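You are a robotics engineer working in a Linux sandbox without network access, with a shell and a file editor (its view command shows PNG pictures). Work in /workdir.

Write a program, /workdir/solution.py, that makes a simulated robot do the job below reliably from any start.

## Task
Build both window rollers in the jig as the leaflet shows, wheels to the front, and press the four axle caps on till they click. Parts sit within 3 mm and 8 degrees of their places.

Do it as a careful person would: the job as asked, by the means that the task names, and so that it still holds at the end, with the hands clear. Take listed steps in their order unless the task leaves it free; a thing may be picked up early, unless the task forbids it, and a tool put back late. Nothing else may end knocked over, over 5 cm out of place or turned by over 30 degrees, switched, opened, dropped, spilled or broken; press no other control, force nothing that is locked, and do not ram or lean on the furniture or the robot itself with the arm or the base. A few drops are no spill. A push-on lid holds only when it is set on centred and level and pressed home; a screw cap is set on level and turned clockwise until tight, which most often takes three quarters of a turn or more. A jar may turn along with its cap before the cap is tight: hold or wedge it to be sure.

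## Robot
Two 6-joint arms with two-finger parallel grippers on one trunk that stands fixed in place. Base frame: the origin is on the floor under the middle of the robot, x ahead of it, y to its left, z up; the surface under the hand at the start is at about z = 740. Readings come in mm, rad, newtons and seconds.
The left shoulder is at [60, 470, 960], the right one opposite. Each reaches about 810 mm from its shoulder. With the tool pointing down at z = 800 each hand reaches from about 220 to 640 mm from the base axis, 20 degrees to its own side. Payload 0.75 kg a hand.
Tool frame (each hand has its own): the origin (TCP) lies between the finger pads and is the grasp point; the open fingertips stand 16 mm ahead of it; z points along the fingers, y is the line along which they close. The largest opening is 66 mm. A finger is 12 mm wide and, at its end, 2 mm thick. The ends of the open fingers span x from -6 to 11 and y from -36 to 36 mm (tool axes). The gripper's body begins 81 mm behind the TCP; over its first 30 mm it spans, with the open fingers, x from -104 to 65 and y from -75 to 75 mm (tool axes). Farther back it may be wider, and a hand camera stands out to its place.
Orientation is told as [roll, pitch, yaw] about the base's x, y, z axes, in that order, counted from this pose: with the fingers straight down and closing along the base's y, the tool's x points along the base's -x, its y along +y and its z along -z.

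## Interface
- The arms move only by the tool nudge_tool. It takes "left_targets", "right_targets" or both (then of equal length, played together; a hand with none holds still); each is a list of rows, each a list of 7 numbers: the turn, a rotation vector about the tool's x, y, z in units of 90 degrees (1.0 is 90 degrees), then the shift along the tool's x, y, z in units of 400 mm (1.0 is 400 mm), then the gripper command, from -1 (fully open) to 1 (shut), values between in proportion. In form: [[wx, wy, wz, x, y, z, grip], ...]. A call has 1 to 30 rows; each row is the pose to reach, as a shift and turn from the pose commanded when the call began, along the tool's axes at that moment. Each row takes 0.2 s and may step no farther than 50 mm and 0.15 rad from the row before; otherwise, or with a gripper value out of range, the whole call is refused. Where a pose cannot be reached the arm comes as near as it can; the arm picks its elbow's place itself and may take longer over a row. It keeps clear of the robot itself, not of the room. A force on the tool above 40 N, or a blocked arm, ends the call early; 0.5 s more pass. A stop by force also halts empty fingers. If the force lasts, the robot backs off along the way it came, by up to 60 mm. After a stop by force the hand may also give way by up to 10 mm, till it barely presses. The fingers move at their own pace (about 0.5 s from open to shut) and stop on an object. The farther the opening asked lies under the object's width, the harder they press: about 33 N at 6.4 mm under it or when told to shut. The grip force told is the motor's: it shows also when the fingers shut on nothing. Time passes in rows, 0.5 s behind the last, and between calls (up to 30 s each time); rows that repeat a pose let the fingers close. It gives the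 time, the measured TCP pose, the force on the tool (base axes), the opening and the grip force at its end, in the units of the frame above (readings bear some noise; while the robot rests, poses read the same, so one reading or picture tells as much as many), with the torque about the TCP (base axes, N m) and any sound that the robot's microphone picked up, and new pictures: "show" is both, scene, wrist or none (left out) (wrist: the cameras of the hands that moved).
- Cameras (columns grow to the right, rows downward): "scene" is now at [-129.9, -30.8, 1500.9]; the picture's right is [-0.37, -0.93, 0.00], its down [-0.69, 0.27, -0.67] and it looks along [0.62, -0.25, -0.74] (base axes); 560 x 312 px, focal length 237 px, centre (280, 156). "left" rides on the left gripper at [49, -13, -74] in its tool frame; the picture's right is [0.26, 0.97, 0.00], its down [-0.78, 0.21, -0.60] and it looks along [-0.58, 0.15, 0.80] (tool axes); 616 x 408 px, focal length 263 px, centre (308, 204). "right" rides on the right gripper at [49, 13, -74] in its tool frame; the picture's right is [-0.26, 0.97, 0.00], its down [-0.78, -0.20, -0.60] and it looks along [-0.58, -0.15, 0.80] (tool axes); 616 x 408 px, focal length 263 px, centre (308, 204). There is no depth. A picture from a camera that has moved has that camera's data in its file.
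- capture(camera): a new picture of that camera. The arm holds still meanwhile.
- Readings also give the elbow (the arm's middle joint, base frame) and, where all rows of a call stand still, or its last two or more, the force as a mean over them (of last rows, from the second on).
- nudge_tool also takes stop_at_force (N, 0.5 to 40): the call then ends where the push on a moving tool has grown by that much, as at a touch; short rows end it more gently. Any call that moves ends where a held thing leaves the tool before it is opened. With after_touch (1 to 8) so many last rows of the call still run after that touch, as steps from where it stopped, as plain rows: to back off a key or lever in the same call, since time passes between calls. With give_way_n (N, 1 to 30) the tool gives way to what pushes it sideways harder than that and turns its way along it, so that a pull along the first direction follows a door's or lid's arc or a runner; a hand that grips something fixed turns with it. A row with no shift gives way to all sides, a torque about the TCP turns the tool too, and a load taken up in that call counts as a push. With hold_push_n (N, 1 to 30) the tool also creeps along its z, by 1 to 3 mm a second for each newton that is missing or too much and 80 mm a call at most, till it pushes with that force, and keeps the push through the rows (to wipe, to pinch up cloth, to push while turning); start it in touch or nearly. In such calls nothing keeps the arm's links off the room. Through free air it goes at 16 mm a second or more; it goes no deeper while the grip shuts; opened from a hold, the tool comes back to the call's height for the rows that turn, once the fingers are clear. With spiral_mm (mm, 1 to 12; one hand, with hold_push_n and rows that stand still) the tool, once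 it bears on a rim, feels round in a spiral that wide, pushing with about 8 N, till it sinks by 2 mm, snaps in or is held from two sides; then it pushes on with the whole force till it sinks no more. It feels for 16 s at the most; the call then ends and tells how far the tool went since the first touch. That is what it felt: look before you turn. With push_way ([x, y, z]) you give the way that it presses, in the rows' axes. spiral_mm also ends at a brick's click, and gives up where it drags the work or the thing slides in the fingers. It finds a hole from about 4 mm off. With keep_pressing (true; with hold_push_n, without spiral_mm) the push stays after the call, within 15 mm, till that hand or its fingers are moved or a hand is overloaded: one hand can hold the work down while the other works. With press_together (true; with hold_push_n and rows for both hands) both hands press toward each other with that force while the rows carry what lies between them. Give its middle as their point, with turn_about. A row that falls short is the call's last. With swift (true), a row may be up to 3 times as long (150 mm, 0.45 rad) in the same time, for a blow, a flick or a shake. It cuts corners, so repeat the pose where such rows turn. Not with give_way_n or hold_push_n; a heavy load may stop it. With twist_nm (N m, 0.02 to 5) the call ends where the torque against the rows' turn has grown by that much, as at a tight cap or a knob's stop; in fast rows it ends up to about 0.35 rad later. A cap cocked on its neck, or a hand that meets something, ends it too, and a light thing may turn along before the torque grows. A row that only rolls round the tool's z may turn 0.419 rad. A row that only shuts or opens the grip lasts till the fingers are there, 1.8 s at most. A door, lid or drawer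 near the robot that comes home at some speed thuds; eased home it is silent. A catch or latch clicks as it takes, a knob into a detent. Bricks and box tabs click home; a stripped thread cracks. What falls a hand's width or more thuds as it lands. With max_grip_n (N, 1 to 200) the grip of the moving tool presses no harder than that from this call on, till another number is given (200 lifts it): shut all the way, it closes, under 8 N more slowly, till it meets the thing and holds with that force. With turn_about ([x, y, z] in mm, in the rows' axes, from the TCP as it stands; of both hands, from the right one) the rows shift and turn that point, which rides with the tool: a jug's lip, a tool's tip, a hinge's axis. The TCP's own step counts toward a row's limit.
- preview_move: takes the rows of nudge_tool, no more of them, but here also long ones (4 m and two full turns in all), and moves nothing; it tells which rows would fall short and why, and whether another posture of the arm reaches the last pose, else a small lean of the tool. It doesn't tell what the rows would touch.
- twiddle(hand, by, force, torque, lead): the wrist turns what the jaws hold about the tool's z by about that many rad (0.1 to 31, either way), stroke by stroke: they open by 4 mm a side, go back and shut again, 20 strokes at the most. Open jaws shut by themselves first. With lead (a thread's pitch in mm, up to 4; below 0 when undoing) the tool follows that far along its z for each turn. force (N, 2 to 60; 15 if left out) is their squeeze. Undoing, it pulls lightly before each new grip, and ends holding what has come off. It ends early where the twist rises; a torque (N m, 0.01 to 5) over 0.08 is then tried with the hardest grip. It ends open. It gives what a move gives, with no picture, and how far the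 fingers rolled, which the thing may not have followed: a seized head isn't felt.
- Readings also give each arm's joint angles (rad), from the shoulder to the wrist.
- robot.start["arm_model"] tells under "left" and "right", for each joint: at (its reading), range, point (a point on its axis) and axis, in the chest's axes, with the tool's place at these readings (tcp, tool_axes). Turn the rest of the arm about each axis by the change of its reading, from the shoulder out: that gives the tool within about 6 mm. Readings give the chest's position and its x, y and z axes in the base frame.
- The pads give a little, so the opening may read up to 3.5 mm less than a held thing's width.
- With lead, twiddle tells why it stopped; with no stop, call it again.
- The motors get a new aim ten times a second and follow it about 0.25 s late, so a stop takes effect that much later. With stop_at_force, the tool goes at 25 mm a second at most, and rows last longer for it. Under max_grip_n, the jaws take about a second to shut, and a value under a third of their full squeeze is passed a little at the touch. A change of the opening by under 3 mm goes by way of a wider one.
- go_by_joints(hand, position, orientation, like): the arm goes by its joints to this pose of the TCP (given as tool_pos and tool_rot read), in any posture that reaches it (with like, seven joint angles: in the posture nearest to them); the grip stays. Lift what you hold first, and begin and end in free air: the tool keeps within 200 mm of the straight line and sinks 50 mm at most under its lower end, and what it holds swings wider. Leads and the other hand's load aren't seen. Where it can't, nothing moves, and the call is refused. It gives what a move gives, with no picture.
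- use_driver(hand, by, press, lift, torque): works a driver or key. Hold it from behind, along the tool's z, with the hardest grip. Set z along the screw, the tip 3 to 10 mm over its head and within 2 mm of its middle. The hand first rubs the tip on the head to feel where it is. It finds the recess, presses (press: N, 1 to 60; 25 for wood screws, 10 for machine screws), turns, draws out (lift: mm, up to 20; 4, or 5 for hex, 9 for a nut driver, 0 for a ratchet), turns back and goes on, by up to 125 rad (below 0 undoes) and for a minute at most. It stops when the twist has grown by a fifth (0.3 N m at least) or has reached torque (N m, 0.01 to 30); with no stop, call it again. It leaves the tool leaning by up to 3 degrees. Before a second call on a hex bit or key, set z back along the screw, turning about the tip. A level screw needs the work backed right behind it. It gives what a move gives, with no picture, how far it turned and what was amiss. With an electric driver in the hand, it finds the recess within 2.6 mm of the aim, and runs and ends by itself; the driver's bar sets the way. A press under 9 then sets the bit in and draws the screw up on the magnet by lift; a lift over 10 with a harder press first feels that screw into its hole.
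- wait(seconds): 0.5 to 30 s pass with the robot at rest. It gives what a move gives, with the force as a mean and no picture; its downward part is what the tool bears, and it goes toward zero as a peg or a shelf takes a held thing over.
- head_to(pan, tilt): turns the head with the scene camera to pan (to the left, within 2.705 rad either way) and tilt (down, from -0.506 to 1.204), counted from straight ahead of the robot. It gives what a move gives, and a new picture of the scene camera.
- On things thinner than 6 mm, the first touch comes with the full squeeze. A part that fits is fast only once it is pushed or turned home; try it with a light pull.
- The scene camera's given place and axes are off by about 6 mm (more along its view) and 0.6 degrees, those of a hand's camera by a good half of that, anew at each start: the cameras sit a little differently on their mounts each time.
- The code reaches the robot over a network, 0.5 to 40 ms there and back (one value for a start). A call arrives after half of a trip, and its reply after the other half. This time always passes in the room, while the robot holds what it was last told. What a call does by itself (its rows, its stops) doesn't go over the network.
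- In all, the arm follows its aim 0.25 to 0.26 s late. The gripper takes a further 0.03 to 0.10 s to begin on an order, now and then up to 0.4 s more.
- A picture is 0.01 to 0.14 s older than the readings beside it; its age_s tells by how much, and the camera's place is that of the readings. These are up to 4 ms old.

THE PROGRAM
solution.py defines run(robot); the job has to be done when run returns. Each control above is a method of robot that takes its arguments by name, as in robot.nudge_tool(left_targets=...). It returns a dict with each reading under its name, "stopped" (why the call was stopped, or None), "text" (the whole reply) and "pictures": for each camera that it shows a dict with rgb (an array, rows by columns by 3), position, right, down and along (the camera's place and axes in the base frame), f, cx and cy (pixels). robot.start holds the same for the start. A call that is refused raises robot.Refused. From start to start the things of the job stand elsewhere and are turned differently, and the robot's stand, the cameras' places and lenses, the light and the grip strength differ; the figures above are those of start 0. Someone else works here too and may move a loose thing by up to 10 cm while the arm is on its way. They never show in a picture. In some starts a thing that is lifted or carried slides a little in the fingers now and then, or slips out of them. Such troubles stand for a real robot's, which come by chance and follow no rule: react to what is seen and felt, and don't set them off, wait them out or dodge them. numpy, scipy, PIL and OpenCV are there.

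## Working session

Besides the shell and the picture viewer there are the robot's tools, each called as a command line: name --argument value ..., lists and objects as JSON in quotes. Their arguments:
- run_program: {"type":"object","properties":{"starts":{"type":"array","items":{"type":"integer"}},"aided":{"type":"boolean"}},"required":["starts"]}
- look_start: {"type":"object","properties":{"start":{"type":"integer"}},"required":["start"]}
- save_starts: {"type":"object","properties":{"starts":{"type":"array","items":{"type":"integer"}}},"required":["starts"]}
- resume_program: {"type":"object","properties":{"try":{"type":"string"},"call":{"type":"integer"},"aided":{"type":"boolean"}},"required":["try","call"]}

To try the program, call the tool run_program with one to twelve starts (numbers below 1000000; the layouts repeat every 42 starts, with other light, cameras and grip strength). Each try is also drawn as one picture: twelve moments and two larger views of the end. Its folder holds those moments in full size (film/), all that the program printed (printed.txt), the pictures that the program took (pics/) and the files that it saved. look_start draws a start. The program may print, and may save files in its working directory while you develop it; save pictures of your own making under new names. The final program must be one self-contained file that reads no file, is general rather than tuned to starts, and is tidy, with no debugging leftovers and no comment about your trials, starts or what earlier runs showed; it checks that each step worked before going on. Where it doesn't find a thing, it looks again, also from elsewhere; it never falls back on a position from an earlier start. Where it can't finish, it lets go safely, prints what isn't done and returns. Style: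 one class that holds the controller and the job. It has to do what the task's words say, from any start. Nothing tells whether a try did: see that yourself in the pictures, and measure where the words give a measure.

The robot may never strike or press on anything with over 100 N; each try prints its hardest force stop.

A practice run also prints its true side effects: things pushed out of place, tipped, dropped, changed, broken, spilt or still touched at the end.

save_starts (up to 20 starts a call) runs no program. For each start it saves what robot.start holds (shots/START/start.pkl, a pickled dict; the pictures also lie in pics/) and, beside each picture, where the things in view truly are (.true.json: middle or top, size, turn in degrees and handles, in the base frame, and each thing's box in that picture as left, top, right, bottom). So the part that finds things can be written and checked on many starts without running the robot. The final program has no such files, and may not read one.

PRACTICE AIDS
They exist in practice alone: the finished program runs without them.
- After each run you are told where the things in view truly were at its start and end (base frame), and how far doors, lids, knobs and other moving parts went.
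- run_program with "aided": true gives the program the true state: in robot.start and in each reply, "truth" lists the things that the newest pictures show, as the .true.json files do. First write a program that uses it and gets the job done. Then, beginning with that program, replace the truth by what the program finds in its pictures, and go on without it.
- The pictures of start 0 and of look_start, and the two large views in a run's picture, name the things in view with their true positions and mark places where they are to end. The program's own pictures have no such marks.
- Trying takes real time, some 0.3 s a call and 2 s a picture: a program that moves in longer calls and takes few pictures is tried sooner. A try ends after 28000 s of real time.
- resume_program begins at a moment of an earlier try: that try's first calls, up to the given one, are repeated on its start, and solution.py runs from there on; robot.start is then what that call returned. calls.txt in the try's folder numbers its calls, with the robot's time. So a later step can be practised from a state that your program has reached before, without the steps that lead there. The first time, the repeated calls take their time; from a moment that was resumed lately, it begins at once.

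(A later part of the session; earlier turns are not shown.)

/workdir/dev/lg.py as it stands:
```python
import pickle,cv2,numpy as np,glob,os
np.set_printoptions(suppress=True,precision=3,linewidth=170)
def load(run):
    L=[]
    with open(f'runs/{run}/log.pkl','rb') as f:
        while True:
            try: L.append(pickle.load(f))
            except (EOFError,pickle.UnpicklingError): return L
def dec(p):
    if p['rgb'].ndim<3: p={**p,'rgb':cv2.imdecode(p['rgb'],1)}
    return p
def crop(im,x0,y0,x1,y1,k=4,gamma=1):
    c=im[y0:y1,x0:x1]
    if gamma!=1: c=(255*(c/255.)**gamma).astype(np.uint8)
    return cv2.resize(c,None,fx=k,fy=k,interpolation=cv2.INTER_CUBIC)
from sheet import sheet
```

```bash
cd /workdir && ls && wc -l src/*.py && cat build.sh && cat dev/drops.py
```

```text
__pycache__
build.sh
dev
pics
runs
shots
solution.py
src
start0
tmp
view
   37 src/find.py
  782 src/job.py
  133 src/kin.py
  124 src/plan.py
  113 src/shapes.py
  201 src/vision.py
 1390 total
#!/bin/bash
cd /workdir
if [ "$1" = final ]; then cat src/kin.py src/shapes.py src/vision.py src/find.py src/plan.py src/job.py > solution.py
else cat src/kin.py src/shapes.py src/vision.py src/find.py src/plan.py src/job.py dev/hooks.py $@ dev/logw.py > solution.py; fi
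python3 -m py_compile solution.py && wc -l solution.py
import sys; sys.path.insert(0,'dev')
from lg import *
KIND={'roller housing':'housing','gold cover plate':'plate','red spacer':'spacer','nylon wheel':'wheel','black axle cap':'cap'}
ALL=pickle.load(open('dev/all.pkl','rb')); out=[]
for run in sorted(glob.glob('runs/019*')):
    L=load(run[5:]); s=int(run.split('start')[1]); jig=np.array(ALL[s%42][0]); known=[]; cur=None; last=None
    for name,k,o in L:
        if o.get('pictures') and name!='start': pic=o
        if name=='look': look=o
        if name=='drop':
            if cur is None or not np.array_equal(cur['at'],o['at']):
                cur=dict(run=run[5:],kind=o['kind'],at=o['at'],views=[],before=list(known),jig=jig,cand=[]); out.append(cur)
            cur['views'].append((pic['pictures'][look['hand']],look,o['truth']))
            cur['cand']+=[t for t in o['truth'] if KIND.get(t['name'])==o['kind'] and all(n!=t['name'] or np.linalg.norm(np.array(t['centre'])-c)>2.5 for n,c in cur['before'])]
        if o.get('truth') and name!='drop':
            hold=o
            if not(cur and cur.get('open')): pass
        if name=='look' and 0: pass
        if o.get('truth') and name!='drop' and min(o.get('left_grip_width',66),o.get('right_grip_width',66))<60 or name=='start' or (name=='survey'):
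            known+=[(t['name'],np.array(t['centre'])) for t in o.get('truth') or []]
        if name=='nudge_tool' and o.get('truth') and len(out)==0: known+=[(t['name'],np.array(t['centre'])) for t in o['truth']]
for d in out:
    c=sorted(d['cand'],key=lambda t:np.linalg.norm(np.array(t['centre'][:2])-d['at'][:2,3])); d['truth']=c[0] if c else None
pickle.dump(out,open('tmp/drops.pkl','wb'))
for kind in KIND.values():
    print(kind,' | '.join('%d:h%.0f %s'%(i,d['at'][2,3]-740,'?' if not d['truth'] else '(%d,%d) z%d-%d t%d'%(*(d['truth']['centre'][:2]-d['jig']),*(np.array(d['truth']['foot_top_z'])-740),d['truth']['tilt'])) for i,d in enumerate(out) if d['kind']==kind))
```

```bash
cd /workdir && sed -n 1,420p src/job.py
```

```text
SLACK = np.array([0.7, 0.7, 0.7, 0.004, 0.004, 0.004])
ARM_SPREAD = np.r_[np.radians([1, 0.8, 0.8, 3, 2.5, 2.5]), 5, 4, 3, SLACK, 2.6, 2.6, 5, 0.005, 0.005, 0.005]
STIFFNESS = np.array([43.0, 265.0, 227.0, 10.0, 37.0, 10.4])
MOUNT = {hand: frame(Rotation.from_matrix([[side * 0.2559, -0.7757, -0.5769], [0.9667, side * 0.2053, side * 0.1528],
                                           [0, -0.5967, 0.8024]]).as_matrix(), [48.56, -side * 12.9, -73.5])
         for hand, side in zip(HANDS, (1, -1))}
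WIDE, CARRY = 66.0, 66.0
OUTLOOKS = (((-60, 60), (-160, 60), (-170, 250), (-50, 210), (90, 290)), ((-80, 0), (-160, -40), (-160, -180), (-10, -180)))


class Mishap(Exception):
    """A step did not work out; the hand is to be freed and the step planned anew."""


class RollerBuilder:
    """Builds both rollers, with one Kalman filter over the arms' errors and the poses of all things."""

    def __init__(self, robot):
        self.robot, self.reading, self.chance = robot, robot.start, np.random.default_rng(0)
        self.clicks, self.mishaps, self.troubled = 0, 0, False
        self.arms = [SimpleNamespace(name=hand, slot=slice(21 * k, 21 * k + 21), error=np.zeros(21), aim=None,
                                     opening=WIDE, load=None, play=np.zeros((2, 6)), seen_from=np.zeros(6), parked=False,
                                     calibrated=False)
                     for k, hand in enumerate(HANDS)]
        self.spread = np.diag(np.tile(ARM_SPREAD, 2) ** 2)
        self.things, self.jig = [], None

    # What is believed about the arms and the things.

    def joints(self, arm):
        return read_joints(self.reading, arm.name)

    def tool(self, arm, q=None):
        """Where the tool truly is at these joint readings."""
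        pose = forward(arm.name, (self.joints(arm) if q is None else q) + arm.error[:6])[0]
        return shifted(pose, arm.error[9:15] + np.r_[arm.error[6:9], 0, 0, 0])

    def joints_for(self, arm, pose):
        return inverse(arm.name, shifted(pose, -arm.error[9:15] - np.r_[arm.error[6:9], 0, 0, 0])) - arm.error[:6]

    def mount(self, arm):
        return MOUNT[arm.name] @ frame(turn(arm.error[18:]), arm.error[15:18])

    def new_thing(self, kind, shape, pose, spread, holder=None):
        size = len(self.spread)
        self.spread = np.pad(self.spread, (0, 6))
        thing = SimpleNamespace(kind=kind, shape=shape, slot=slice(size, size + 6), seat=None, misses=0, score=0.0)
        self.believe(thing, pose, spread, holder)
        return thing

    def believe(self, thing, pose, spread, holder=None, on=None):
        """Starts afresh with a thing's pose: in the tool's axes if it has a holder, tied to the thing it is on."""
        thing.pose, thing.holder = pose, holder
        tie = lever(pose[:3, 3] - on.pose[:3, 3]) if on else np.zeros((6, 6))
        self.spread[thing.slot] = tie @ self.spread[(on or thing).slot]
        self.spread[:, thing.slot] = self.spread[:, (on or thing).slot] @ tie.T
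        self.loosen(thing, spread)

    def loosen(self, thing, spread):
        self.spread[thing.slot, thing.slot] += np.diag(np.square(spread))

    def expect(self, arm, thing):
        """A thing's pose in the camera's axes, and how it changes with everything that is uncertain."""
        slopes, own, eye = np.zeros((6, len(self.spread))), np.zeros((6, 21)), self.mount(arm)
        if not thing.holder:
            q, point = self.joints(arm), thing.pose[:3, 3]
            tool = self.tool(arm, q)
            eye = tool @ eye
            own[:, :15] = np.c_[jacobian(arm.name, q + arm.error[:6], point), np.eye(6, 3), lever(point - tool[:3, 3])]
        pose, back = np.linalg.inv(eye) @ thing.pose, np.kron(np.eye(2), eye[:3, :3].T)
        slopes[:, thing.slot], slopes[:, arm.slot] = back, -back @ own - np.pad(lever(pose[:3, 3]), ((0, 0), (15, 0)))
        return pose, slopes

    def hiding(self, arm, view, thing):
        """The shapes that may hide a thing, with their poses in the camera's axes."""
        places = [(other, (np.linalg.inv(self.mount(arm)) if other.holder else view.back) @ other.pose)
                  for other in [thing] + self.things]
        way = places[0][1][:3, 3] / np.linalg.norm(places[0][1][:3, 3])
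        return [(other.shape, place) for other, place in places if other is not thing and other is not self.jig
                and np.linalg.norm(np.cross(place[:3, 3], way)) < thing.shape.radius + other.shape.radius + 10]

    def sight(self, arm, view, thing, start=None):
        """Matches a thing in a picture, by a search or from a start; the fit tells whether it is good."""
        pose, slopes = self.expect(arm, thing)
        spread = slopes @ self.spread @ slopes.T + bias(thing.shape, pose)
        if start is None:
            fit = match(view, thing.shape, pose, spread, self.hiding(arm, view, thing), thing.kind != 'fingers')
        else:
            fit = refine(view, thing.shape, pose, spread, twist_between(pose, start), self.hiding(arm, view, thing))
        if fit:
            fit.slopes, fit.expected, fit.good = slopes, spread, fit.score > 0.38 and fit.surprise < 6
        return fit

    def locate(self, arm, view, things):
        """Matches still things as one shape, which is harder to mistake than any of them, for the camera's pose."""
        sets = [visible_edges(view, thing.shape, view.back @ thing.pose, self.hiding(arm, view, thing), 0.01, False)
                for thing in things]
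        middle = np.vstack([edges.points for edges in sets]).mean(0)
        pose, slopes = self.expect(arm, things[0])
        slopes, scene, pose = lever(middle - pose[:3, 3]) @ slopes, merged(sets, middle), frame(np.eye(3), middle)
        spread = slopes @ self.spread @ slopes.T + np.diag(np.repeat([0.3, 0.002], 3) ** 2)
        fit = match(view, scene, pose, spread, tries=3)
        if fit and fit.score < 0.6:
            other = match(view, scene, pose, spread + np.diag(np.repeat([4, 0.02], 3) ** 2), tries=3)
            if other and other.score > max(0.5, fit.score + 0.08):
                self.spread[arm.slot, arm.slot] += np.diag((0.5 * ARM_SPREAD) ** 2)
                fit = other
        return fit.pose @ np.linalg.inv(pose) @ view.back if fit and fit.score > 0.45 else None

    def learn(self, fit):
        gain = self.spread @ fit.slopes.T @ np.linalg.inv(fit.expected)
        self.spread = self.spread - gain @ (fit.expected - fit.spread) @ gain.T
        self.spread = (self.spread + self.spread.T) / 2
        step = gain @ fit.twist
        for arm in self.arms:
            arm.error = arm.error + step[arm.slot]
        for thing in self.things:
            thing.pose = shifted(thing.pose, step[thing.slot])

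    def picture(self, arm):
        """A new picture of the hand's camera; what was learnt about the last posture alone fades."""
        self.drive(arm, [arm.aim], show='wrist')
        view, q = prepare(self.reading['pictures'][arm.name]), self.joints(arm)
        view.mask = finger_mask(view, self.mount(arm), self.reading[arm.name + '_grip_width'])
        kept = 0.99 * np.exp(-np.linalg.norm((q - arm.seen_from) * (2, 2, 2, 1, 1, 1)) / 1.5)
        slack = slice(arm.slot.start + 9, arm.slot.start + 15)
        arm.error[9:15] *= kept
        self.spread[slack] *= kept
        self.spread[:, slack] *= kept
        self.spread[slack, slack] += np.diag((1 - kept ** 2) * SLACK ** 2)
        arm.seen_from = q
        view.back = np.linalg.inv(self.tool(arm) @ self.mount(arm))
        return view

    def recognise(self, arm, view, thing, start):
        """The fit of a known thing; one that is free to move is given up for a better fit close by."""
        fit = start is not None and self.sight(arm, view, thing, start)
        if not fit or not fit.good or fit.score < 0.55:
            fit = self.sight(arm, view, thing)
        if fit and not thing.seat and not thing.holder:
            rival = match(view, thing.shape, fit.pose, doubt_on_bench(view, thing.kind, 3), self.hiding(arm, view, thing))
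            if rival and rival.score > max(0.5, fit.good * (fit.score + 0.04)):
                self.loosen(thing, [5, 5, 0, 0, 0, 0.05 * (len(thing.shape.boxes) > 0)])
                fit = self.sight(arm, view, thing, rival.pose)
        return fit

    def look(self, arm, view=None):
        """Matches all things near the camera, the plainest first, and looks for those that are missing."""
        view = view or self.picture(arm)
        shown = [thing for thing in self.things if not thing.holder and self.in_view(arm, view, thing)]
        shown.sort(key=lambda thing: ('plate', 'wheel', 'spacer', 'cap', 'housing', 'jig').index(thing.kind))
        back = self.locate(arm, view, shown) if len(shown) > 1 else None
        for thing in self.things:
            thing.score = 0.0
        for thing in shown + [arm.load] * bool(arm.load):
            fit = self.recognise(arm, view, thing, None if back is None or thing.holder else back @ thing.pose)
            if fit and fit.good:
                self.learn(fit)
                thing.misses, thing.score = 0, fit.score
            elif fit and fit.edges.share > 0.6:
                thing.misses += 1
        self.things = [thing for thing in self.things if thing.misses < 2 or not self.is_loose(thing)]
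        view.back = np.linalg.inv(self.tool(arm) @ self.mount(arm))
        for thing in sorted(filter(self.is_loose, self.things), key=lambda thing: (thing.shape.radius, thing.score)):
            if any(other is not thing and not other.holder and overlaps(other, thing) for other in self.things):
                self.forget(thing)
        self.discover(arm, view, [kind for kind in KINDS if self.missing(kind)])
        return view

    def in_view(self, arm, view, thing):
        pose = view.back @ thing.pose
        return (np.linalg.norm(pose[:3, 3]) < (560 if thing is self.jig else 450)
                and visible_edges(view, thing.shape, pose, self.hiding(arm, view, thing), 4.0).share > 0.2)

    def forget(self, thing):
        self.things = [other for other in self.things if other is not thing]

    def is_loose(self, thing):
        return thing is not self.jig and not thing.seat and not thing.holder

    def missing(self, kind):
        return sum(thing.kind == kind for thing in self.things) < (4 if kind in ('wheel', 'cap') else 2)

    def discover(self, arm, view, kinds, cell=1.5):
        """Adds the parts of these kinds that the picture shows where nothing was known to be."""
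        if not kinds:
            return
        (near, far), (right, left) = BENCH_AREA
        grid = np.moveaxis(np.mgrid[near:far:cell, right:left:cell, 5:6], 0, -1)[:, :, 0]
        places, eye = apply(self.jig.pose, grid), np.linalg.inv(view.back @ self.jig.pose)[:3, 3]
        back, points = view.back, apply(view.back, places)
        pixels = project(view, points)
        usable = (points[..., 2] > 20) & (pixels > 0).all(-1) & (pixels < view.size - 1).all(-1)
        usable &= ~lookup(view.mask, pixels) & (np.linalg.norm(points, axis=-1) < min(560, 2.2 * eye[2]))
        coarse = grid[::5, ::5]
        hidden = covered(BENCH, eye, coarse.reshape(-1, 3), 0).reshape(coarse.shape[:2])
        usable &= ~hidden.repeat(5, 0).repeat(5, 1)[:len(grid), :grid.shape[1]]
        for kind in kinds:
            usable &= lookup(self.reliefs()[1], places[..., 1::-1] + (900, 0)) == 0
            if usable.sum() < 1000:
                return
            turns, radius = KINDS[kind].turns, SHAPES[kind].radius
            yaws = np.arange(0, np.pi, max(0.13, 5 / radius)) if turns <= 2 else [0.0]
            for cell_at, yaw in patches(view, pixels, usable, kind, cell, yaws):
                fit = best_way_round(view, kind, back @ flat(*places[cell_at][:2], TABLE, yaw), 3.0)
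                if fit and fit.score > 0.53 and fit.edges.share > 0.65:
                    self.add(arm, view, kind, fit)

    def add(self, arm, view, kind, fit):
        """Takes a thing that was found standing on the bench into the filter."""
        pose, eye = np.linalg.inv(view.back) @ fit.pose, np.linalg.inv(view.back)[:3, 3]
        place = eye + (pose[:3, 3] - eye) * (TABLE - eye[2]) / (pose[2, 3] - eye[2])
        turning = 0.001 if kind in ('wheel', 'cap') else 0.1
        thing = self.new_thing(kind, SHAPES[kind], flat(*place, yaw_of(pose)), [30, 30, 0.1, 0.001, 0.001, turning])
        self.things.append(thing)
        fit = self.sight(arm, view, thing, fit.pose)
        if fit and fit.good and not any(overlaps(other, thing) for other in self.things[:-1] if not other.holder):
            self.learn(fit)
            thing.score = fit.score
            view.back = np.linalg.inv(self.tool(arm) @ self.mount(arm))
            return thing
        return self.forget(thing)

    def reliefs(self, without=None):
        placed = [(thing.shape, thing.pose) for thing in self.things if not thing.holder and thing is not without]
        return relief(placed + [(BENCH, self.jig.pose if self.jig else flat(470, -100, TABLE))])

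    # Moving the arms.

    def call(self, name, **arguments):
        try:
            self.reading = getattr(self.robot, name)(**arguments)
        except self.robot.Refused as refusal:
            raise Mishap(str(refusal)) from refusal
        for sounds in re.findall('heard:.*', self.reading['text']):
            self.clicks += sounds.count('snap') - sounds.count('pop')

    def sync(self, arm, q):
        """Goes by the joints, after which the arm's aim is known exactly."""
        pose, like = forward(arm.name, q)[0], np.insert(q * SENSE[arm.name], 2, 0)
        self.call('go_by_joints', hand=arm.name, position=pose[:3, 3].tolist(), like=like.tolist(),
                  orientation=Rotation.from_matrix(pose[:3, :3] @ DOWN).as_euler('xyz').tolist())
        arm.aim = q

    def drive(self, arm, aims, **options):
        """Sends joint aims as rows."""
        for first in range(0, len(aims), 20):
            batch = np.array(aims[first:first + 20])
            steps = np.linalg.inv(forward(arm.name, arm.aim)[0]) @ forward(arm.name, batch)[0]
            rows = np.c_[turn_of(steps[:, :3, :3]) / (np.pi / 2), steps[:, :3, 3] / 400,
                         np.full(len(batch), 1 - 2 * arm.opening / WIDE)]
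            self.call('nudge_tool', **{arm.name + '_targets': rows.tolist()}, **options)
            arm.aim = batch[-1]
            if self.reading['stopped'] or 'out of reach' in self.reading['text']:
                arm.aim = self.joints(arm)
                raise Mishap('the %s arm was stopped: %s' % (arm.name, self.reading['stopped'] or 'out of reach'))

    def glide(self, arm, aims, pace=40.0):
        """Eases the aim along a path of joint aims, at up to pace millimetres a row."""
        aims = np.vstack([arm.aim, aims])
        poses = forward(arm.name, aims)[0]
        shifts = np.linalg.norm(np.diff(poses[:, :3, 3], axis=0), axis=1) / pace
        turns = np.linalg.norm(turn_of(poses[1:, :3, :3] @ np.swapaxes(poses[:-1, :3, :3], 1, 2)), axis=1) / 0.125
        length = np.r_[0, np.cumsum(np.max([shifts, turns, np.abs(np.diff(aims, axis=0)).max(1) / 0.2], 0) + 1e-9)]
        count = int(length[-1]) + 4
        speeds = np.minimum(1, 0.4 * np.arange(1, count + 1)) * np.r_[np.ones(count - 3), 0.6, 0.25, 0.05]
        marks = np.r_[np.cumsum(speeds) / speeds.sum(), 1] * length[-1]
        self.drive(arm, np.stack([np.interp(marks, length, column) for column in aims.T], 1))

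    def follow(self, arm, path, pace=40.0, free=True):
        """Leads the joints' readings along a path, aiming past it by what friction holds back."""
        ahead, back = friction_lag(arm.name, path[1:])
        ways, lag = np.diff(path, axis=0), path[0] - arm.aim
        lags = np.where(ways > 1e-6, ahead + arm.play[0], np.where(ways < -1e-6, back + arm.play[1], lag))
        self.glide(arm, np.stack([path[:-1] - lags, path[1:] - lags], 1).reshape(-1, 6), pace)
        if free:
            surprise = np.clip(self.joints(arm) - path[-1], -0.008, 0.008) * (0.8, 0.8, 0.8, 0.3, 0.3, 0.3)
            arm.play = np.clip(arm.play + surprise * [ways[-1] > 1e-6, ways[-1] < -1e-6], -0.02, 0.02)

    def slide(self, arm, point, goal, wrist=None, pace=15.0, free=True):
        """Takes a point of the tool straight to a goal with the three large joints, while the wrist goes to its angles."""
        q = self.joints(arm)
        start, path = apply(self.tool(arm, q), point[None])[0], [q]
        count = 1 + int(np.linalg.norm(goal - start) / 12)
        for share in np.arange(1, count + 1) / count:
            q = np.r_[q[:3], path[0][3:] + (0 if wrist is None else share * (wrist - path[0][3:]))]
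            for _ in range(3):
                now = apply(self.tool(arm, q), point[None])[0]
                slopes = jacobian(arm.name, q + arm.error[:6], now)[:3, :3]
                q = q + np.r_[np.linalg.solve(slopes, start + share * (goal - start) - now), 0, 0, 0]
            path.append(q)
        if not 0.3 < q[2] < 3:
            raise Mishap('the %s arm cannot reach' % arm.name)
        self.follow(arm, np.array(path), pace, free)

    def poise(self, arm, goal, height, point=TIP, level_at=None):
        """Brings the tool over a pose, turned so that it will have that pose's axes at the height level_at."""
        wrist = self.joints_for(arm, raised(goal, height if level_at is None else level_at))[3:]
        if not np.isfinite(wrist).all():
            raise Mishap('the %s arm cannot reach' % arm.name)
        self.slide(arm, point, apply(goal, point[None])[0] + height * UP, wrist)

    def rise(self, arm, height):
        """Lifts the fingertips straight to this height over the bench."""
        tool = self.tool(arm)
        tip = apply(tool, TIP[None])[0]
        lift = TABLE + height - tip[2]
        wrist = self.joints_for(arm, raised(tool, lift))[3:]
        if lift > 1:
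            self.slide(arm, TIP, tip + lift * UP, wrist if np.isfinite(wrist).all() else None, free=False)

    def set_opening(self, arm, opening):
        arm.opening = min(opening, WIDE)
        self.drive(arm, [arm.aim] * 3)
        return self.reading[arm.name + '_grip_width']

    def routes(self, arm, goal):
        """Joint paths to a posture, low ones first; those that keep a load level come before the others."""
        start, share = self.joints(arm), np.linspace(0, 1, 41)
        first, last = self.tool(arm, start), self.tool(arm, goal)
        swing = np.arctan2(last[1, 1], last[0, 1]) - np.arctan2(first[1, 1], first[0, 1])
        bump = np.minimum(1, 1.6 * np.sin(np.pi * share))
        for back, lift in ((0, 0), (0, 30), (0, 70), (60, 30), (0, 130), (120, 70), (0, 200)):
            way = ramp(share, 0.1, 0.9) if lift > 30 or back else share
            for angle in swing + np.array([0, -2, 2]) * np.pi:
                rest = turn_of(about(2, -angle) @ last[:3, :3] @ first[:3, :3].T)
                rots = about(2, way * angle) @ Rotation.from_rotvec(np.outer(way, rest)).as_matrix() @ first[:3, :3]
                line = first[:3, 3] + np.outer(way, last[:3, 3] - first[:3, 3]) + np.outer(bump, (-back, 0, lift))
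                path = self.joints_for(arm, frame(rots, line))
                if np.isfinite(awkwardness(path[1:-1])).all() and np.abs(np.diff(path, axis=0)).max() < 0.3:
                    yield path
            yield start + np.outer(way, goal - start) + np.outer(bump, [0, -lift - back, 1.5 * back, 0, 0, 0]) / 550

    def fly(self, arm, goal, parking=False):
        """Moves to a posture by the first route that is clear, after the other arm has made room."""
        if not np.isfinite(goal).all():
            raise Mishap('the %s arm cannot reach' % arm.name)
        for other in self.arms:
            if other is not arm and not other.parked and not parking:
                self.park(other)
        maps, best = self.reliefs(), (np.inf, None)
        own = finger_points(self.reading[arm.name + '_grip_width'])
        if arm.load:
            own = np.vstack([own, apply(arm.load.pose, arm.load.shape.points[::5])])
        for path in self.routes(arm, goal):
            tools = self.tool(arm, path)
            points = np.concatenate([apply(tools, own), body_points(arm.name, path, tools)], 1)
            tight, wide = clearance(maps[1], points), clearance(maps[2], points)
            if tight.min() > min(6, tight[0] - 1, tight[-1] - 1):
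                best = min(best, ((wide < 10).sum(), path), key=lambda item: item[0])
            if not best[0]:
                break
        if best[1] is None:
            raise Mishap('no clear way for the %s arm' % arm.name)
        arm.parked = False
        self.follow(arm, best[1])
        arm.parked = parking

    def park(self, arm):
        rest = inverse(arm.name, frame(DOWN, SHOULDER[arm.name] + (270, 0, 70)))
        self.fly(arm, np.r_[rest[:5], np.clip(self.joints(arm)[5], -2, 2)], parking=True)

    # Planning.

    def costs(self, arm, kind, poses, maps, seated=False):
        """For each pose of a part and each grip: the least cost over the part's symmetry, and that tool pose.

        All grips are listed twice, for the wrist rolled either way, since a load stays level while it keeps to one.
        """
        facts = KINDS[kind]
        spins = flat(0, 0, 0, np.arange(facts.turns) * 2 * np.pi / facts.turns)
        tools = poses[:, None, None] @ spins @ np.array([grip.pose for grip in facts.grips])[:, None]
        openings = np.array([grip.width + 5 if seated else grip.opening for grip in facts.grips])
        q = self.joints_for(arm, tools)
        cost = np.maximum(awkwardness(q), awkwardness(self.joints_for(arm, raised(tools, CARRY))))
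        for some in np.array_split(np.argwhere(np.isfinite(cost)), 1 + cost.size // 8000):
            at = tuple(some.T)
            fingers = apply(tools[at], finger_points(openings[at[1]]))
            body = np.concatenate([body_points(arm.name, q[at], tools[at]),
                                   apply(raised(tools[at], 30), finger_points(WIDE)[::3])], 1)
            clear = (clearance(maps[0], fingers) > 0) & (clearance(maps[1], body) > 5)
            close = 0.5 * (clearance(maps[1], fingers) < 0) + 1.5 * (clearance(maps[2], body) < 9)
            cost[at] += np.where(clear, close, np.inf)
        cost = np.hstack([cost + 0.4 * np.fmax(0, side * q[..., 5]) for side in (-1, 1)])
        return cost.min(2), np.take_along_axis(np.hstack([tools, tools]), cost.argmin(2)[..., None, None, None], 2)[:, :, 0]

    def free_spots(self, part, maps):
        """Poses on the bench where a part can be put down to be taken anew."""
        turns = KINDS[part.kind].turns
        x, y, yaw = np.mgrid[-195:50:30, -225:260:30, 0:2 * np.pi / turns:np.pi / 6].reshape(3, -1)
        spots = self.jig.pose @ flat(x, y, 0, yaw)
        points = apply(spots, part.shape.points[::4] * (1, 1, 0))
        on_bench = (points[..., :2] - self.jig.pose[:2, 3] > np.array(BENCH_AREA)[:, 0] + 22).all((1, 2))
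        return spots[on_bench & (clearance(maps[2], points) > -2)]

    def plan(self, kind, parts, seats):
        """The cheapest next move of a part: straight to a seat, or to a spot from which it can get there."""
        facts, maps, plans = KINDS[kind], self.reliefs(), []
        extra = np.tile([grip.cost + self.chance.uniform(0, 0.3 * self.mishaps) for grip in facts.grips], 2)
        sources = np.array([part.pose for part in parts])
        goals = raised(np.array([seat.on.pose @ seat.pose for seat in seats]), facts.release)
        takes = [self.costs(arm, kind, sources, maps) for arm in self.arms]
        puts = [self.costs(arm, kind, goals, maps, True) for arm in self.arms]

        def consider(cost, number, part, grip, tool, seat, goal):
            arm = self.arms[number]
            plans.append(SimpleNamespace(cost=cost + 0.3 * (arm.parked), arm=arm, part=parts[part], seat=seat,
                                         grip=(2 * facts.grips)[grip], goal=goal, put=tool,
                                         take=np.linalg.inv(sources[part]) @ takes[number][1][part, grip]))

        for number in (0, 1):
            total = takes[number][0][:, None] + puts[number][0] + extra
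            part, seat, grip = np.unravel_index(total.argmin(), total.shape)
            consider(total.min(), number, part, grip, puts[number][1][seat, grip], seats[seat], goals[seat])
        for part in range(len(parts)) if min(plan.cost for plan in plans) > 3 else ():
            maps = self.reliefs(parts[part])
            spots = self.free_spots(parts[part], maps)
            stops = [self.costs(arm, kind, spots, maps) for arm in self.arms]
```

```bash
cd /workdir && sed -n 420,782p src/job.py
```

```text
            stops = [self.costs(arm, kind, spots, maps) for arm in self.arms]
            onward = np.min([(stop[0] + put[0].min(0) + extra).min(1) for stop, put in zip(stops, puts)], 0)
            for number in (0, 1):
                total = takes[number][0][part] + stops[number][0] + extra + np.minimum(onward, 20)[:, None] + 1.5
                spot, grip = np.unravel_index(total.argmin(), total.shape)
                consider(total.min(), number, part, grip, stops[number][1][spot, grip], None, spots[spot])
        best = min(plans, key=lambda plan: plan.cost)
        if not np.isfinite(best.cost):
            raise Mishap('no way to take a %s' % kind)
        return best

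    # Finding the jig and the parts.

    def handiest(self, arm, own, point, margin):
        """The best posture that brings a point of the tool to a place and keeps clear by a margin, if there is one."""
        rots = leaning(*np.mgrid[0:2 * np.pi:np.pi / 12, 0.1:0.75:0.1].reshape(2, -1))
        tools = frame(rots, point - rots @ own)
        q = self.joints_for(arm, tools)
        cost = awkwardness(q) + 0.3 * np.abs(q - self.joints(arm)).sum(1) + 4 * (1 + rots[:, 2, 2])
        q, tools, cost = (each[np.isfinite(cost)] for each in (q, tools, cost))
        points = np.concatenate([apply(tools, finger_points(WIDE)), body_points(arm.name, q, tools)], 1)
        cost[clearance(self.reliefs()[2], points) < margin] = np.inf
        return q[cost.argmin()] if np.isfinite(cost).any() else None

    def look_at(self, arm, point, distance):
        """Takes a picture of a point from about that far beyond the fingers, if the arm can."""
        q = self.handiest(arm, (-0.2 * distance, 0, distance), point, 20)
        if q is None:
            return None
        arm.opening = WIDE
        self.fly(arm, q)
        view = self.picture(arm)
        if not arm.calibrated:
            self.calibrate(arm, view)
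        return view

    def calibrate(self, arm, view):
        """Finds the camera's place on the hand from how it sees the open fingers."""
        fingers = self.new_thing('fingers', finger_shape(WIDE), np.eye(4), [0.2, 0.2, 0.3, 0.002, 0.002, 0.002], arm)
        fit = self.sight(arm, view, fingers)
        if fit and fit.good:
            self.learn(fit)
            arm.calibrated = True
            view.mask = finger_mask(view, self.mount(arm), WIDE)
            view.back = np.linalg.inv(self.tool(arm) @ self.mount(arm))

    def find_jig(self, view, around, step, spread):
        """The best fit of the jig in a picture, sought from a grid of places."""
        axes = np.kron(np.eye(2), view.back[:3, :3])
        fits = [match(view, SHAPES['jig'], view.back @ around @ flat(x, y, 0), axes @ np.diag(spread) ** 2 @ axes.T)
                for x, y in step * np.mgrid[-1:2, -2:3].reshape(2, -1).T]
        return max((fit for fit in fits if fit and fit.edges.share > 0.5 and fit.score > 0.42),
                   key=lambda fit: fit.score, default=None)

    def spot_jig(self):
        """Finds roughly where the jig stands, which tells where the bench and the leaflet are."""
        for x, y in ((560, 20), (510, -70), (510, 70)):
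            for arm in self.arms:
                view = self.look_at(arm, np.array([x, y, TABLE]), 290)
                fit = view and self.find_jig(view, flat(530, 0, TABLE), 65, [18, 18, 10, 0.05, 0.05, 0.06])
                if fit:
                    self.jig = SimpleNamespace(pose=flat(*(np.linalg.inv(view.back) @ fit.pose)[:2, 3], TABLE))
                    return self.look(arm, view)
        raise Mishap('the jig was not found')

    def measure_jig(self):
        """Measures the jig from near by, with a camera whose place is known from the parts around it."""
        rough = self.jig.pose
        for distance in (170, 140, 220):
            for arm in sorted(self.arms, key=lambda arm: arm.parked):
                view = self.look_at(arm, rough[:3, 3], distance)
                fit = view and self.find_jig(self.look(arm, view), rough, 14, [7, 7, 1.5, 0.006, 0.006, 0.03])
                jig = fit and fit.score > 0.5 and self.add(arm, view, 'jig', fit)
                if jig:
                    self.jig = jig
                    return
        raise Mishap('the jig could not be measured')

    def survey(self):
        """Finds the parts and the jig, and brings both cameras into agreement with them."""
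        self.spread, self.things, self.jig = np.diag(np.tile(ARM_SPREAD, 2) ** 2), [], None
        for arm in self.arms:
            arm.error, arm.calibrated = np.zeros(21), False
            self.sync(arm, self.joints(arm))
        self.spot_jig()
        for arm, spots in zip(self.arms, OUTLOOKS):
            for x, y in spots:
                view = self.look_at(arm, self.jig.pose[:3, 3] + (x, y, 0), 220)
                if view:
                    self.look(arm, view)
        self.measure_jig()

    def search(self, kind):
        """Looks over the bench, first under the hand, until no part of a kind is missing."""
        near = self.tool(min(self.arms, key=lambda arm: arm.parked))[:3, 3] * (1, 1, 0) + TABLE * UP
        spots = sorted((self.jig.pose[:3, 3] + (x, y, 0) for side in OUTLOOKS for x, y in side),
                       key=lambda spot: np.linalg.norm(spot - near))
        for spot, distance in [(near, 180)] + [(spot, far) for far in (150, 230) for spot in spots]:
            if not self.missing(kind):
                return
            for arm in sorted(self.arms, key=lambda arm: np.linalg.norm(spot - SHOULDER[arm.name]) + 150 * arm.parked):
                view = self.look_at(arm, spot, distance)
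                if view:
                    self.look(arm, view)
                    break

    # Taking a part and putting it down.

    def miss(self, arm, goal, height, point):
        return apply(goal, point[None])[0] + height * UP - apply(self.tool(arm), point[None])[0]

    def sink(self, arm, goal, height, point, pace=8.0, free=True):
        """Takes a point of the tool to that height over its goal, and tells at which height it has come to rest."""
        self.slide(arm, point, apply(goal, point[None])[0] + height * UP, pace=pace, free=free)
        return -self.miss(arm, goal, 0, point)[2]

    def confirm(self, arm, part):
        """Looks at a loose part before it is taken, and makes sure which way round it lies."""
        view = self.look(arm)
        fit = best_way_round(view, part.kind, view.back @ part.pose, 1.0)
        if not part.score or not fit or abs(yaw_of(np.linalg.inv(view.back @ part.pose) @ fit.pose)) > 1:
            self.forget(part)
            self.discover(arm, view, [part.kind])
            raise Mishap('a %s is not where it was seen' % part.kind)

    def straddle(self, arm, goal, leeway):
        """Lowers the open fingers to a pose, and tells whether they have come near enough to it."""
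        self.poise(arm, goal, 17, level_at=0)
        self.sink(arm, goal, 11, TIP)
        any(self.sink(arm, goal, height, TIP, free=False) < 1.3 for height in (0.3, 0, 0))
        axes = np.array([np.cross(goal[:3, 1], UP), goal[:3, 1], UP])
        return (np.abs(axes @ self.miss(arm, goal, -0.3, TIP)) < leeway * np.array([2.0, 2.5, 1.7])).all()

    def pick(self, plan):
        arm, part, grip = plan.arm, plan.part, plan.grip
        arm.opening = WIDE
        self.fly(arm, self.joints_for(arm, raised(part.pose @ plan.take, CARRY)))
        self.confirm(arm, part)
        self.poise(arm, part.pose @ plan.take, 32)
        self.confirm(arm, part)
        self.set_opening(arm, grip.opening)
        goal = part.pose @ plan.take
        if not any(self.straddle(arm, goal, leeway) for leeway in (1.0, 1.2, 1.6)):
            raise Mishap('the fingers did not get down to the %s' % part.kind)
        width = self.set_opening(arm, 0)
        if not max(grip.width - 4.5, 0.4) < width < grip.width + 2:
            raise Mishap('the %s is not in the fingers' % part.kind)
        held = np.linalg.inv(self.tool(arm)) @ part.pose
        held[1, 3] -= apply(held @ plan.take, TIP[None])[0, 1]
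        self.believe(part, held, [0.8, 0.4, 0.6, 0.02, 0.03, 0.03], arm)
        arm.load, arm.width, arm.source = part, width, goal
        self.rise(arm, max(40, tip_height(goal) + 25))
        self.look_holding(arm)

    def holds(self, arm):
        return self.reading[arm.name + '_grip_width'] > arm.width - min(4, arm.width / 2)

    def look_holding(self, arm):
        """Looks at the load and what lies under it; a load that has slid in the fingers is sought anew."""
        load = arm.load
        self.loosen(load, [0.3, 0.1, 0.3, 0.005, 0.01, 0.005])
        view = self.look(arm)
        if not self.holds(arm):
            raise Mishap('the %s slipped out' % load.kind)
        if not load.score:
            self.loosen(load, [2.5, 0.5, 2.5, 0.05, 0.15, 0.05])
            self.look(arm, view)
        if not load.score:
            raise Mishap('the %s cannot be seen in the fingers' % load.kind)

    def goal_of(self, plan):
        """The tool's pose with its load at the target, as both are believed to be now."""
        target, held = plan.seat.on.pose @ plan.seat.pose if plan.seat else plan.goal, plan.part.pose
        step = 2 * np.pi / KINDS[plan.part.kind].turns
        spin = step * np.round(yaw_of(np.linalg.inv(target) @ plan.put @ held) / step)
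        return target @ flat(0, 0, 0, spin) @ np.linalg.inv(held)

    def align(self, plan, entry):
        """Brings the load to just over its entry, by sight."""
        arm, part = plan.arm, plan.part
        for attempt in range(4):
            self.poise(arm, self.goal_of(plan), entry + 11, part.pose[:3, 3], entry)
            self.look_holding(arm)
            goal = raised(self.goal_of(plan), entry)
            gap = twist_between(self.tool(arm, np.r_[self.joints_for(arm, goal)[:3], self.joints(arm)[3:]]), goal)
            if np.linalg.norm(gap[3:]) < max(0.6 / part.shape.radius, 0.012):
                break
        self.lower(plan, entry + 6.5, True)
        self.look_holding(arm)
        self.lower(plan, entry + 2.5, True)

    def lower(self, plan, height, free=False):
        return self.sink(plan.arm, self.goal_of(plan), height, plan.part.pose[:3, 3], 4, free)

    def press(self, arm, point, clicks):
        """Presses straight down with a point of the tool, harder and harder, until there have been so many clicks."""
        q, rest = self.joints(arm), arm.aim
        give = -jacobian(arm.name, q + arm.error[:6], apply(self.tool(arm), point[None])[0])[2] / 1000 / STIFFNESS
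        for force in (4, 7, 10, 13, 16, 20):
            if self.clicks < clicks:
                self.glide(arm, [rest + force * give], 6)
        self.glide(arm, [0.65 * rest + 0.35 * arm.aim], 15)
        return self.clicks >= clicks

    def insert(self, plan):
        """Lowers the load from over its entry into its seat, and tells whether it got there."""
        facts, clicks, point = KINDS[plan.part.kind], self.clicks + 1, plan.part.pose[:3, 3]
        for target in (max(facts.entry - 5.5, facts.release - 1), facts.release - 1.5, facts.release - 1.5):
            height = self.lower(plan, target)
            aside = np.linalg.norm(self.miss(plan.arm, self.goal_of(plan), 0, point)[:2])
            if height > facts.entry - 0.6 or aside > 2.6:
                return False
            if plan.part.kind == 'cap':
                return self.press(plan.arm, point, clicks)
            if height + max(0, aside - 1.2) < facts.home:
                return True
        return False

    def release(self, plan):
        """Lets go; fingers that reach in between the wheels and the wall open only a little, lest they wedge."""
        arm, part = plan.arm, plan.part
        deep = plan.seat and part.kind == 'spacer' and clearance(self.reliefs()[0], apply(self.tool(arm), finger_points(plan.grip.width + 5))) < 0.5
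        part.pose, part.seat, arm.load = self.tool(arm) @ part.pose, plan.seat, None
        if plan.seat:
            self.believe(part, self.seated_pose(part), [0.7, 0.7, 2.5, 0.04, 0.04, 0.02], on=plan.seat.on)
        else:
            self.believe(part, flat(*part.pose[:2, 3], TABLE, yaw_of(part.pose)), [1.5, 1.5, 0.1, 0.001, 0.001, 0.03])
        self.set_opening(arm, arm.width + 3.3 if deep else plan.grip.width + 5)
        self.rise(arm, CARRY)
        self.set_opening(arm, WIDE)
        return self.look(arm)

    def seated_pose(self, part):
        step, target = 2 * np.pi / KINDS[part.kind].turns, part.seat.on.pose @ part.seat.pose
        return target @ flat(0, 0, 0, step * np.round(yaw_of(np.linalg.inv(target) @ part.pose) / step))

    def place(self, plan):
        arm, part = plan.arm, plan.part
        self.rise(arm, CARRY)
        self.fly(arm, self.joints_for(arm, raised(plan.put, min(CARRY, CARRY + 8 - tip_height(plan.put)))))
        self.look_holding(arm)
        if not plan.seat:
            self.poise(arm, self.goal_of(plan), 12, part.pose[:3, 3], 0)
            self.lower(plan, 1)
            self.lower(plan, -2)
            return self.release(plan)
        for attempt in range(4):
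            self.align(plan, KINDS[part.kind].entry)
            if self.insert(plan) and self.holds(arm):
                return self.check_seat(arm, self.release(plan), part)
        raise Mishap('the %s does not go in' % part.kind)

    def sits(self, arm, view, part):
        """Whether a picture shows a part in its seat; if not, the part stays where it was last seen."""
        seen = part.pose
        self.believe(part, self.seated_pose(part), [0.5, 0.5, 0.2 + (part.kind == 'cap'), 0.004, 0.004, 0.01], on=part.seat.on)
        fit = self.sight(arm, view, part)
        if fit and fit.surprise < 4 and fit.score > max(0.38, part.score - 0.12):
            self.learn(fit)
            return True
        self.believe(part, seen, [2, 2, 3, 0.06, 0.06, 0.04], on=part.seat.on)
        return False

    def check_seat(self, arm, view, part):
        """Makes sure that a part sits, from elsewhere too if need be; one that does not is to be taken anew."""
        for distance in (70, 110, None):
            if self.sits(arm, view, part):
                return
            other = distance and self.look_at(arm, self.seated_pose(part)[:3, 3], distance)
            view = self.look(arm, other) if other else view
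        part.seat = None
        if not part.score:
            self.forget(part)
        raise Mishap('the %s does not sit right' % part.kind)

    def tamp(self, cap):
        """Presses on a cap from above with the shut fingertips."""
        top = np.array([[0, 0, cap.shape.height]])
        for arm in sorted(self.arms, key=lambda arm: arm.parked):
            q = self.handiest(arm, HEEL, apply(cap.pose, top)[0] + 30 * UP, 10)
            if q is not None:
                self.fly(arm, q)
                self.look(arm)
                self.set_opening(arm, 0)
                rot = self.tool(arm)[:3, :3]
                for height in (10, 4, -1):
                    self.sink(arm, frame(rot, apply(cap.pose, top)[0] - rot @ HEEL), height, HEEL, 4, height > 0)
                self.press(arm, HEEL, self.clicks + 1)
                self.rise(arm, CARRY + 10)
                return self.set_opening(arm, WIDE)

    # The job.

    def free_hand(self, arm):
        """After a mishap: puts a load back where it was taken, and gets the hand up and open."""
        load, arm.load = arm.load, None
        if load:
            self.forget(load)
            if self.set_opening(arm, 0) > 1.2:
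                self.rise(arm, CARRY + 12)
                self.fly(arm, self.joints_for(arm, raised(arm.source, CARRY)))
                self.poise(arm, arm.source, 12, level_at=0)
                self.sink(arm, arm.source, 0, TIP, 4, False)
        self.set_opening(arm, self.reading[arm.name + '_grip_width'] + 6)
        self.rise(arm, CARRY + 12)
        self.set_opening(arm, WIDE)
        self.sync(arm, self.joints(arm))

    def attempt(self, step, *arguments):
        """Takes a step with free hands, and tells whether it worked."""
        try:
            for arm in self.arms:
                if self.troubled and not arm.parked:
                    self.free_hand(arm)
            self.troubled = False
            step(*arguments)
        except Mishap as mishap:
            print('That did not work:', mishap)
            self.troubled, self.mishaps = True, self.mishaps + 1
        return not self.troubled

    def move_part(self, kind, seats):
        """Takes one part of a kind to one of these seats, or to a better place for that."""
        self.search(kind)
        parts = [thing for thing in self.things if thing.kind == kind and self.is_loose(thing)]
        if not parts:
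            raise Mishap('no %s was found' % kind)
        plan = self.plan(kind, [part for part in parts if part.pose[2, 3] > TABLE + 8] or parts, seats)
        self.pick(plan)
        self.place(plan)

    def fill(self, kind):
        """One step of the leaflet: a part of this kind goes to each of its seats. Tells how many stay empty."""
        facts, self.mishaps = KINDS[kind], 0
        seats = [SimpleNamespace(on=thing, pose=pose) for thing in self.things if thing.kind == facts.on for pose in facts.seats]
        for attempt in range(4 * len(seats) + 8):
            if seats and self.mishaps < 10:
                self.attempt(self.move_part, kind, seats)
            seats = [seat for seat in seats if not any(thing.seat is seat for thing in self.things)]
        return len(seats)

    def assemble(self):
        """Follows the leaflet as far as it can, and tells what is not done."""
        if not any(self.attempt(self.survey) for attempt in range(3)):
            return 'the jig was not found, so nothing is built'
        for kind in KINDS:
            empty = self.fill(kind)
            if empty:
                return '%d of the %ss, and all that comes after them in the leaflet' % (empty, kind)
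        for cap in 2 * [thing for thing in self.things[::-1] if thing.kind == 'cap']:
            if self.clicks < 4:
                self.attempt(self.tamp, cap)
        return '%d of the caps did not click' % (4 - self.clicks) if self.clicks < 4 else None

    def build(self):
        undone = self.assemble()
        for arm in self.arms:
            any(self.attempt(self.park, arm) for attempt in range(3))
        print('Not done: ' + undone if undone else 'Both rollers are built.')


def run(robot):
    RollerBuilder(robot).build()
```

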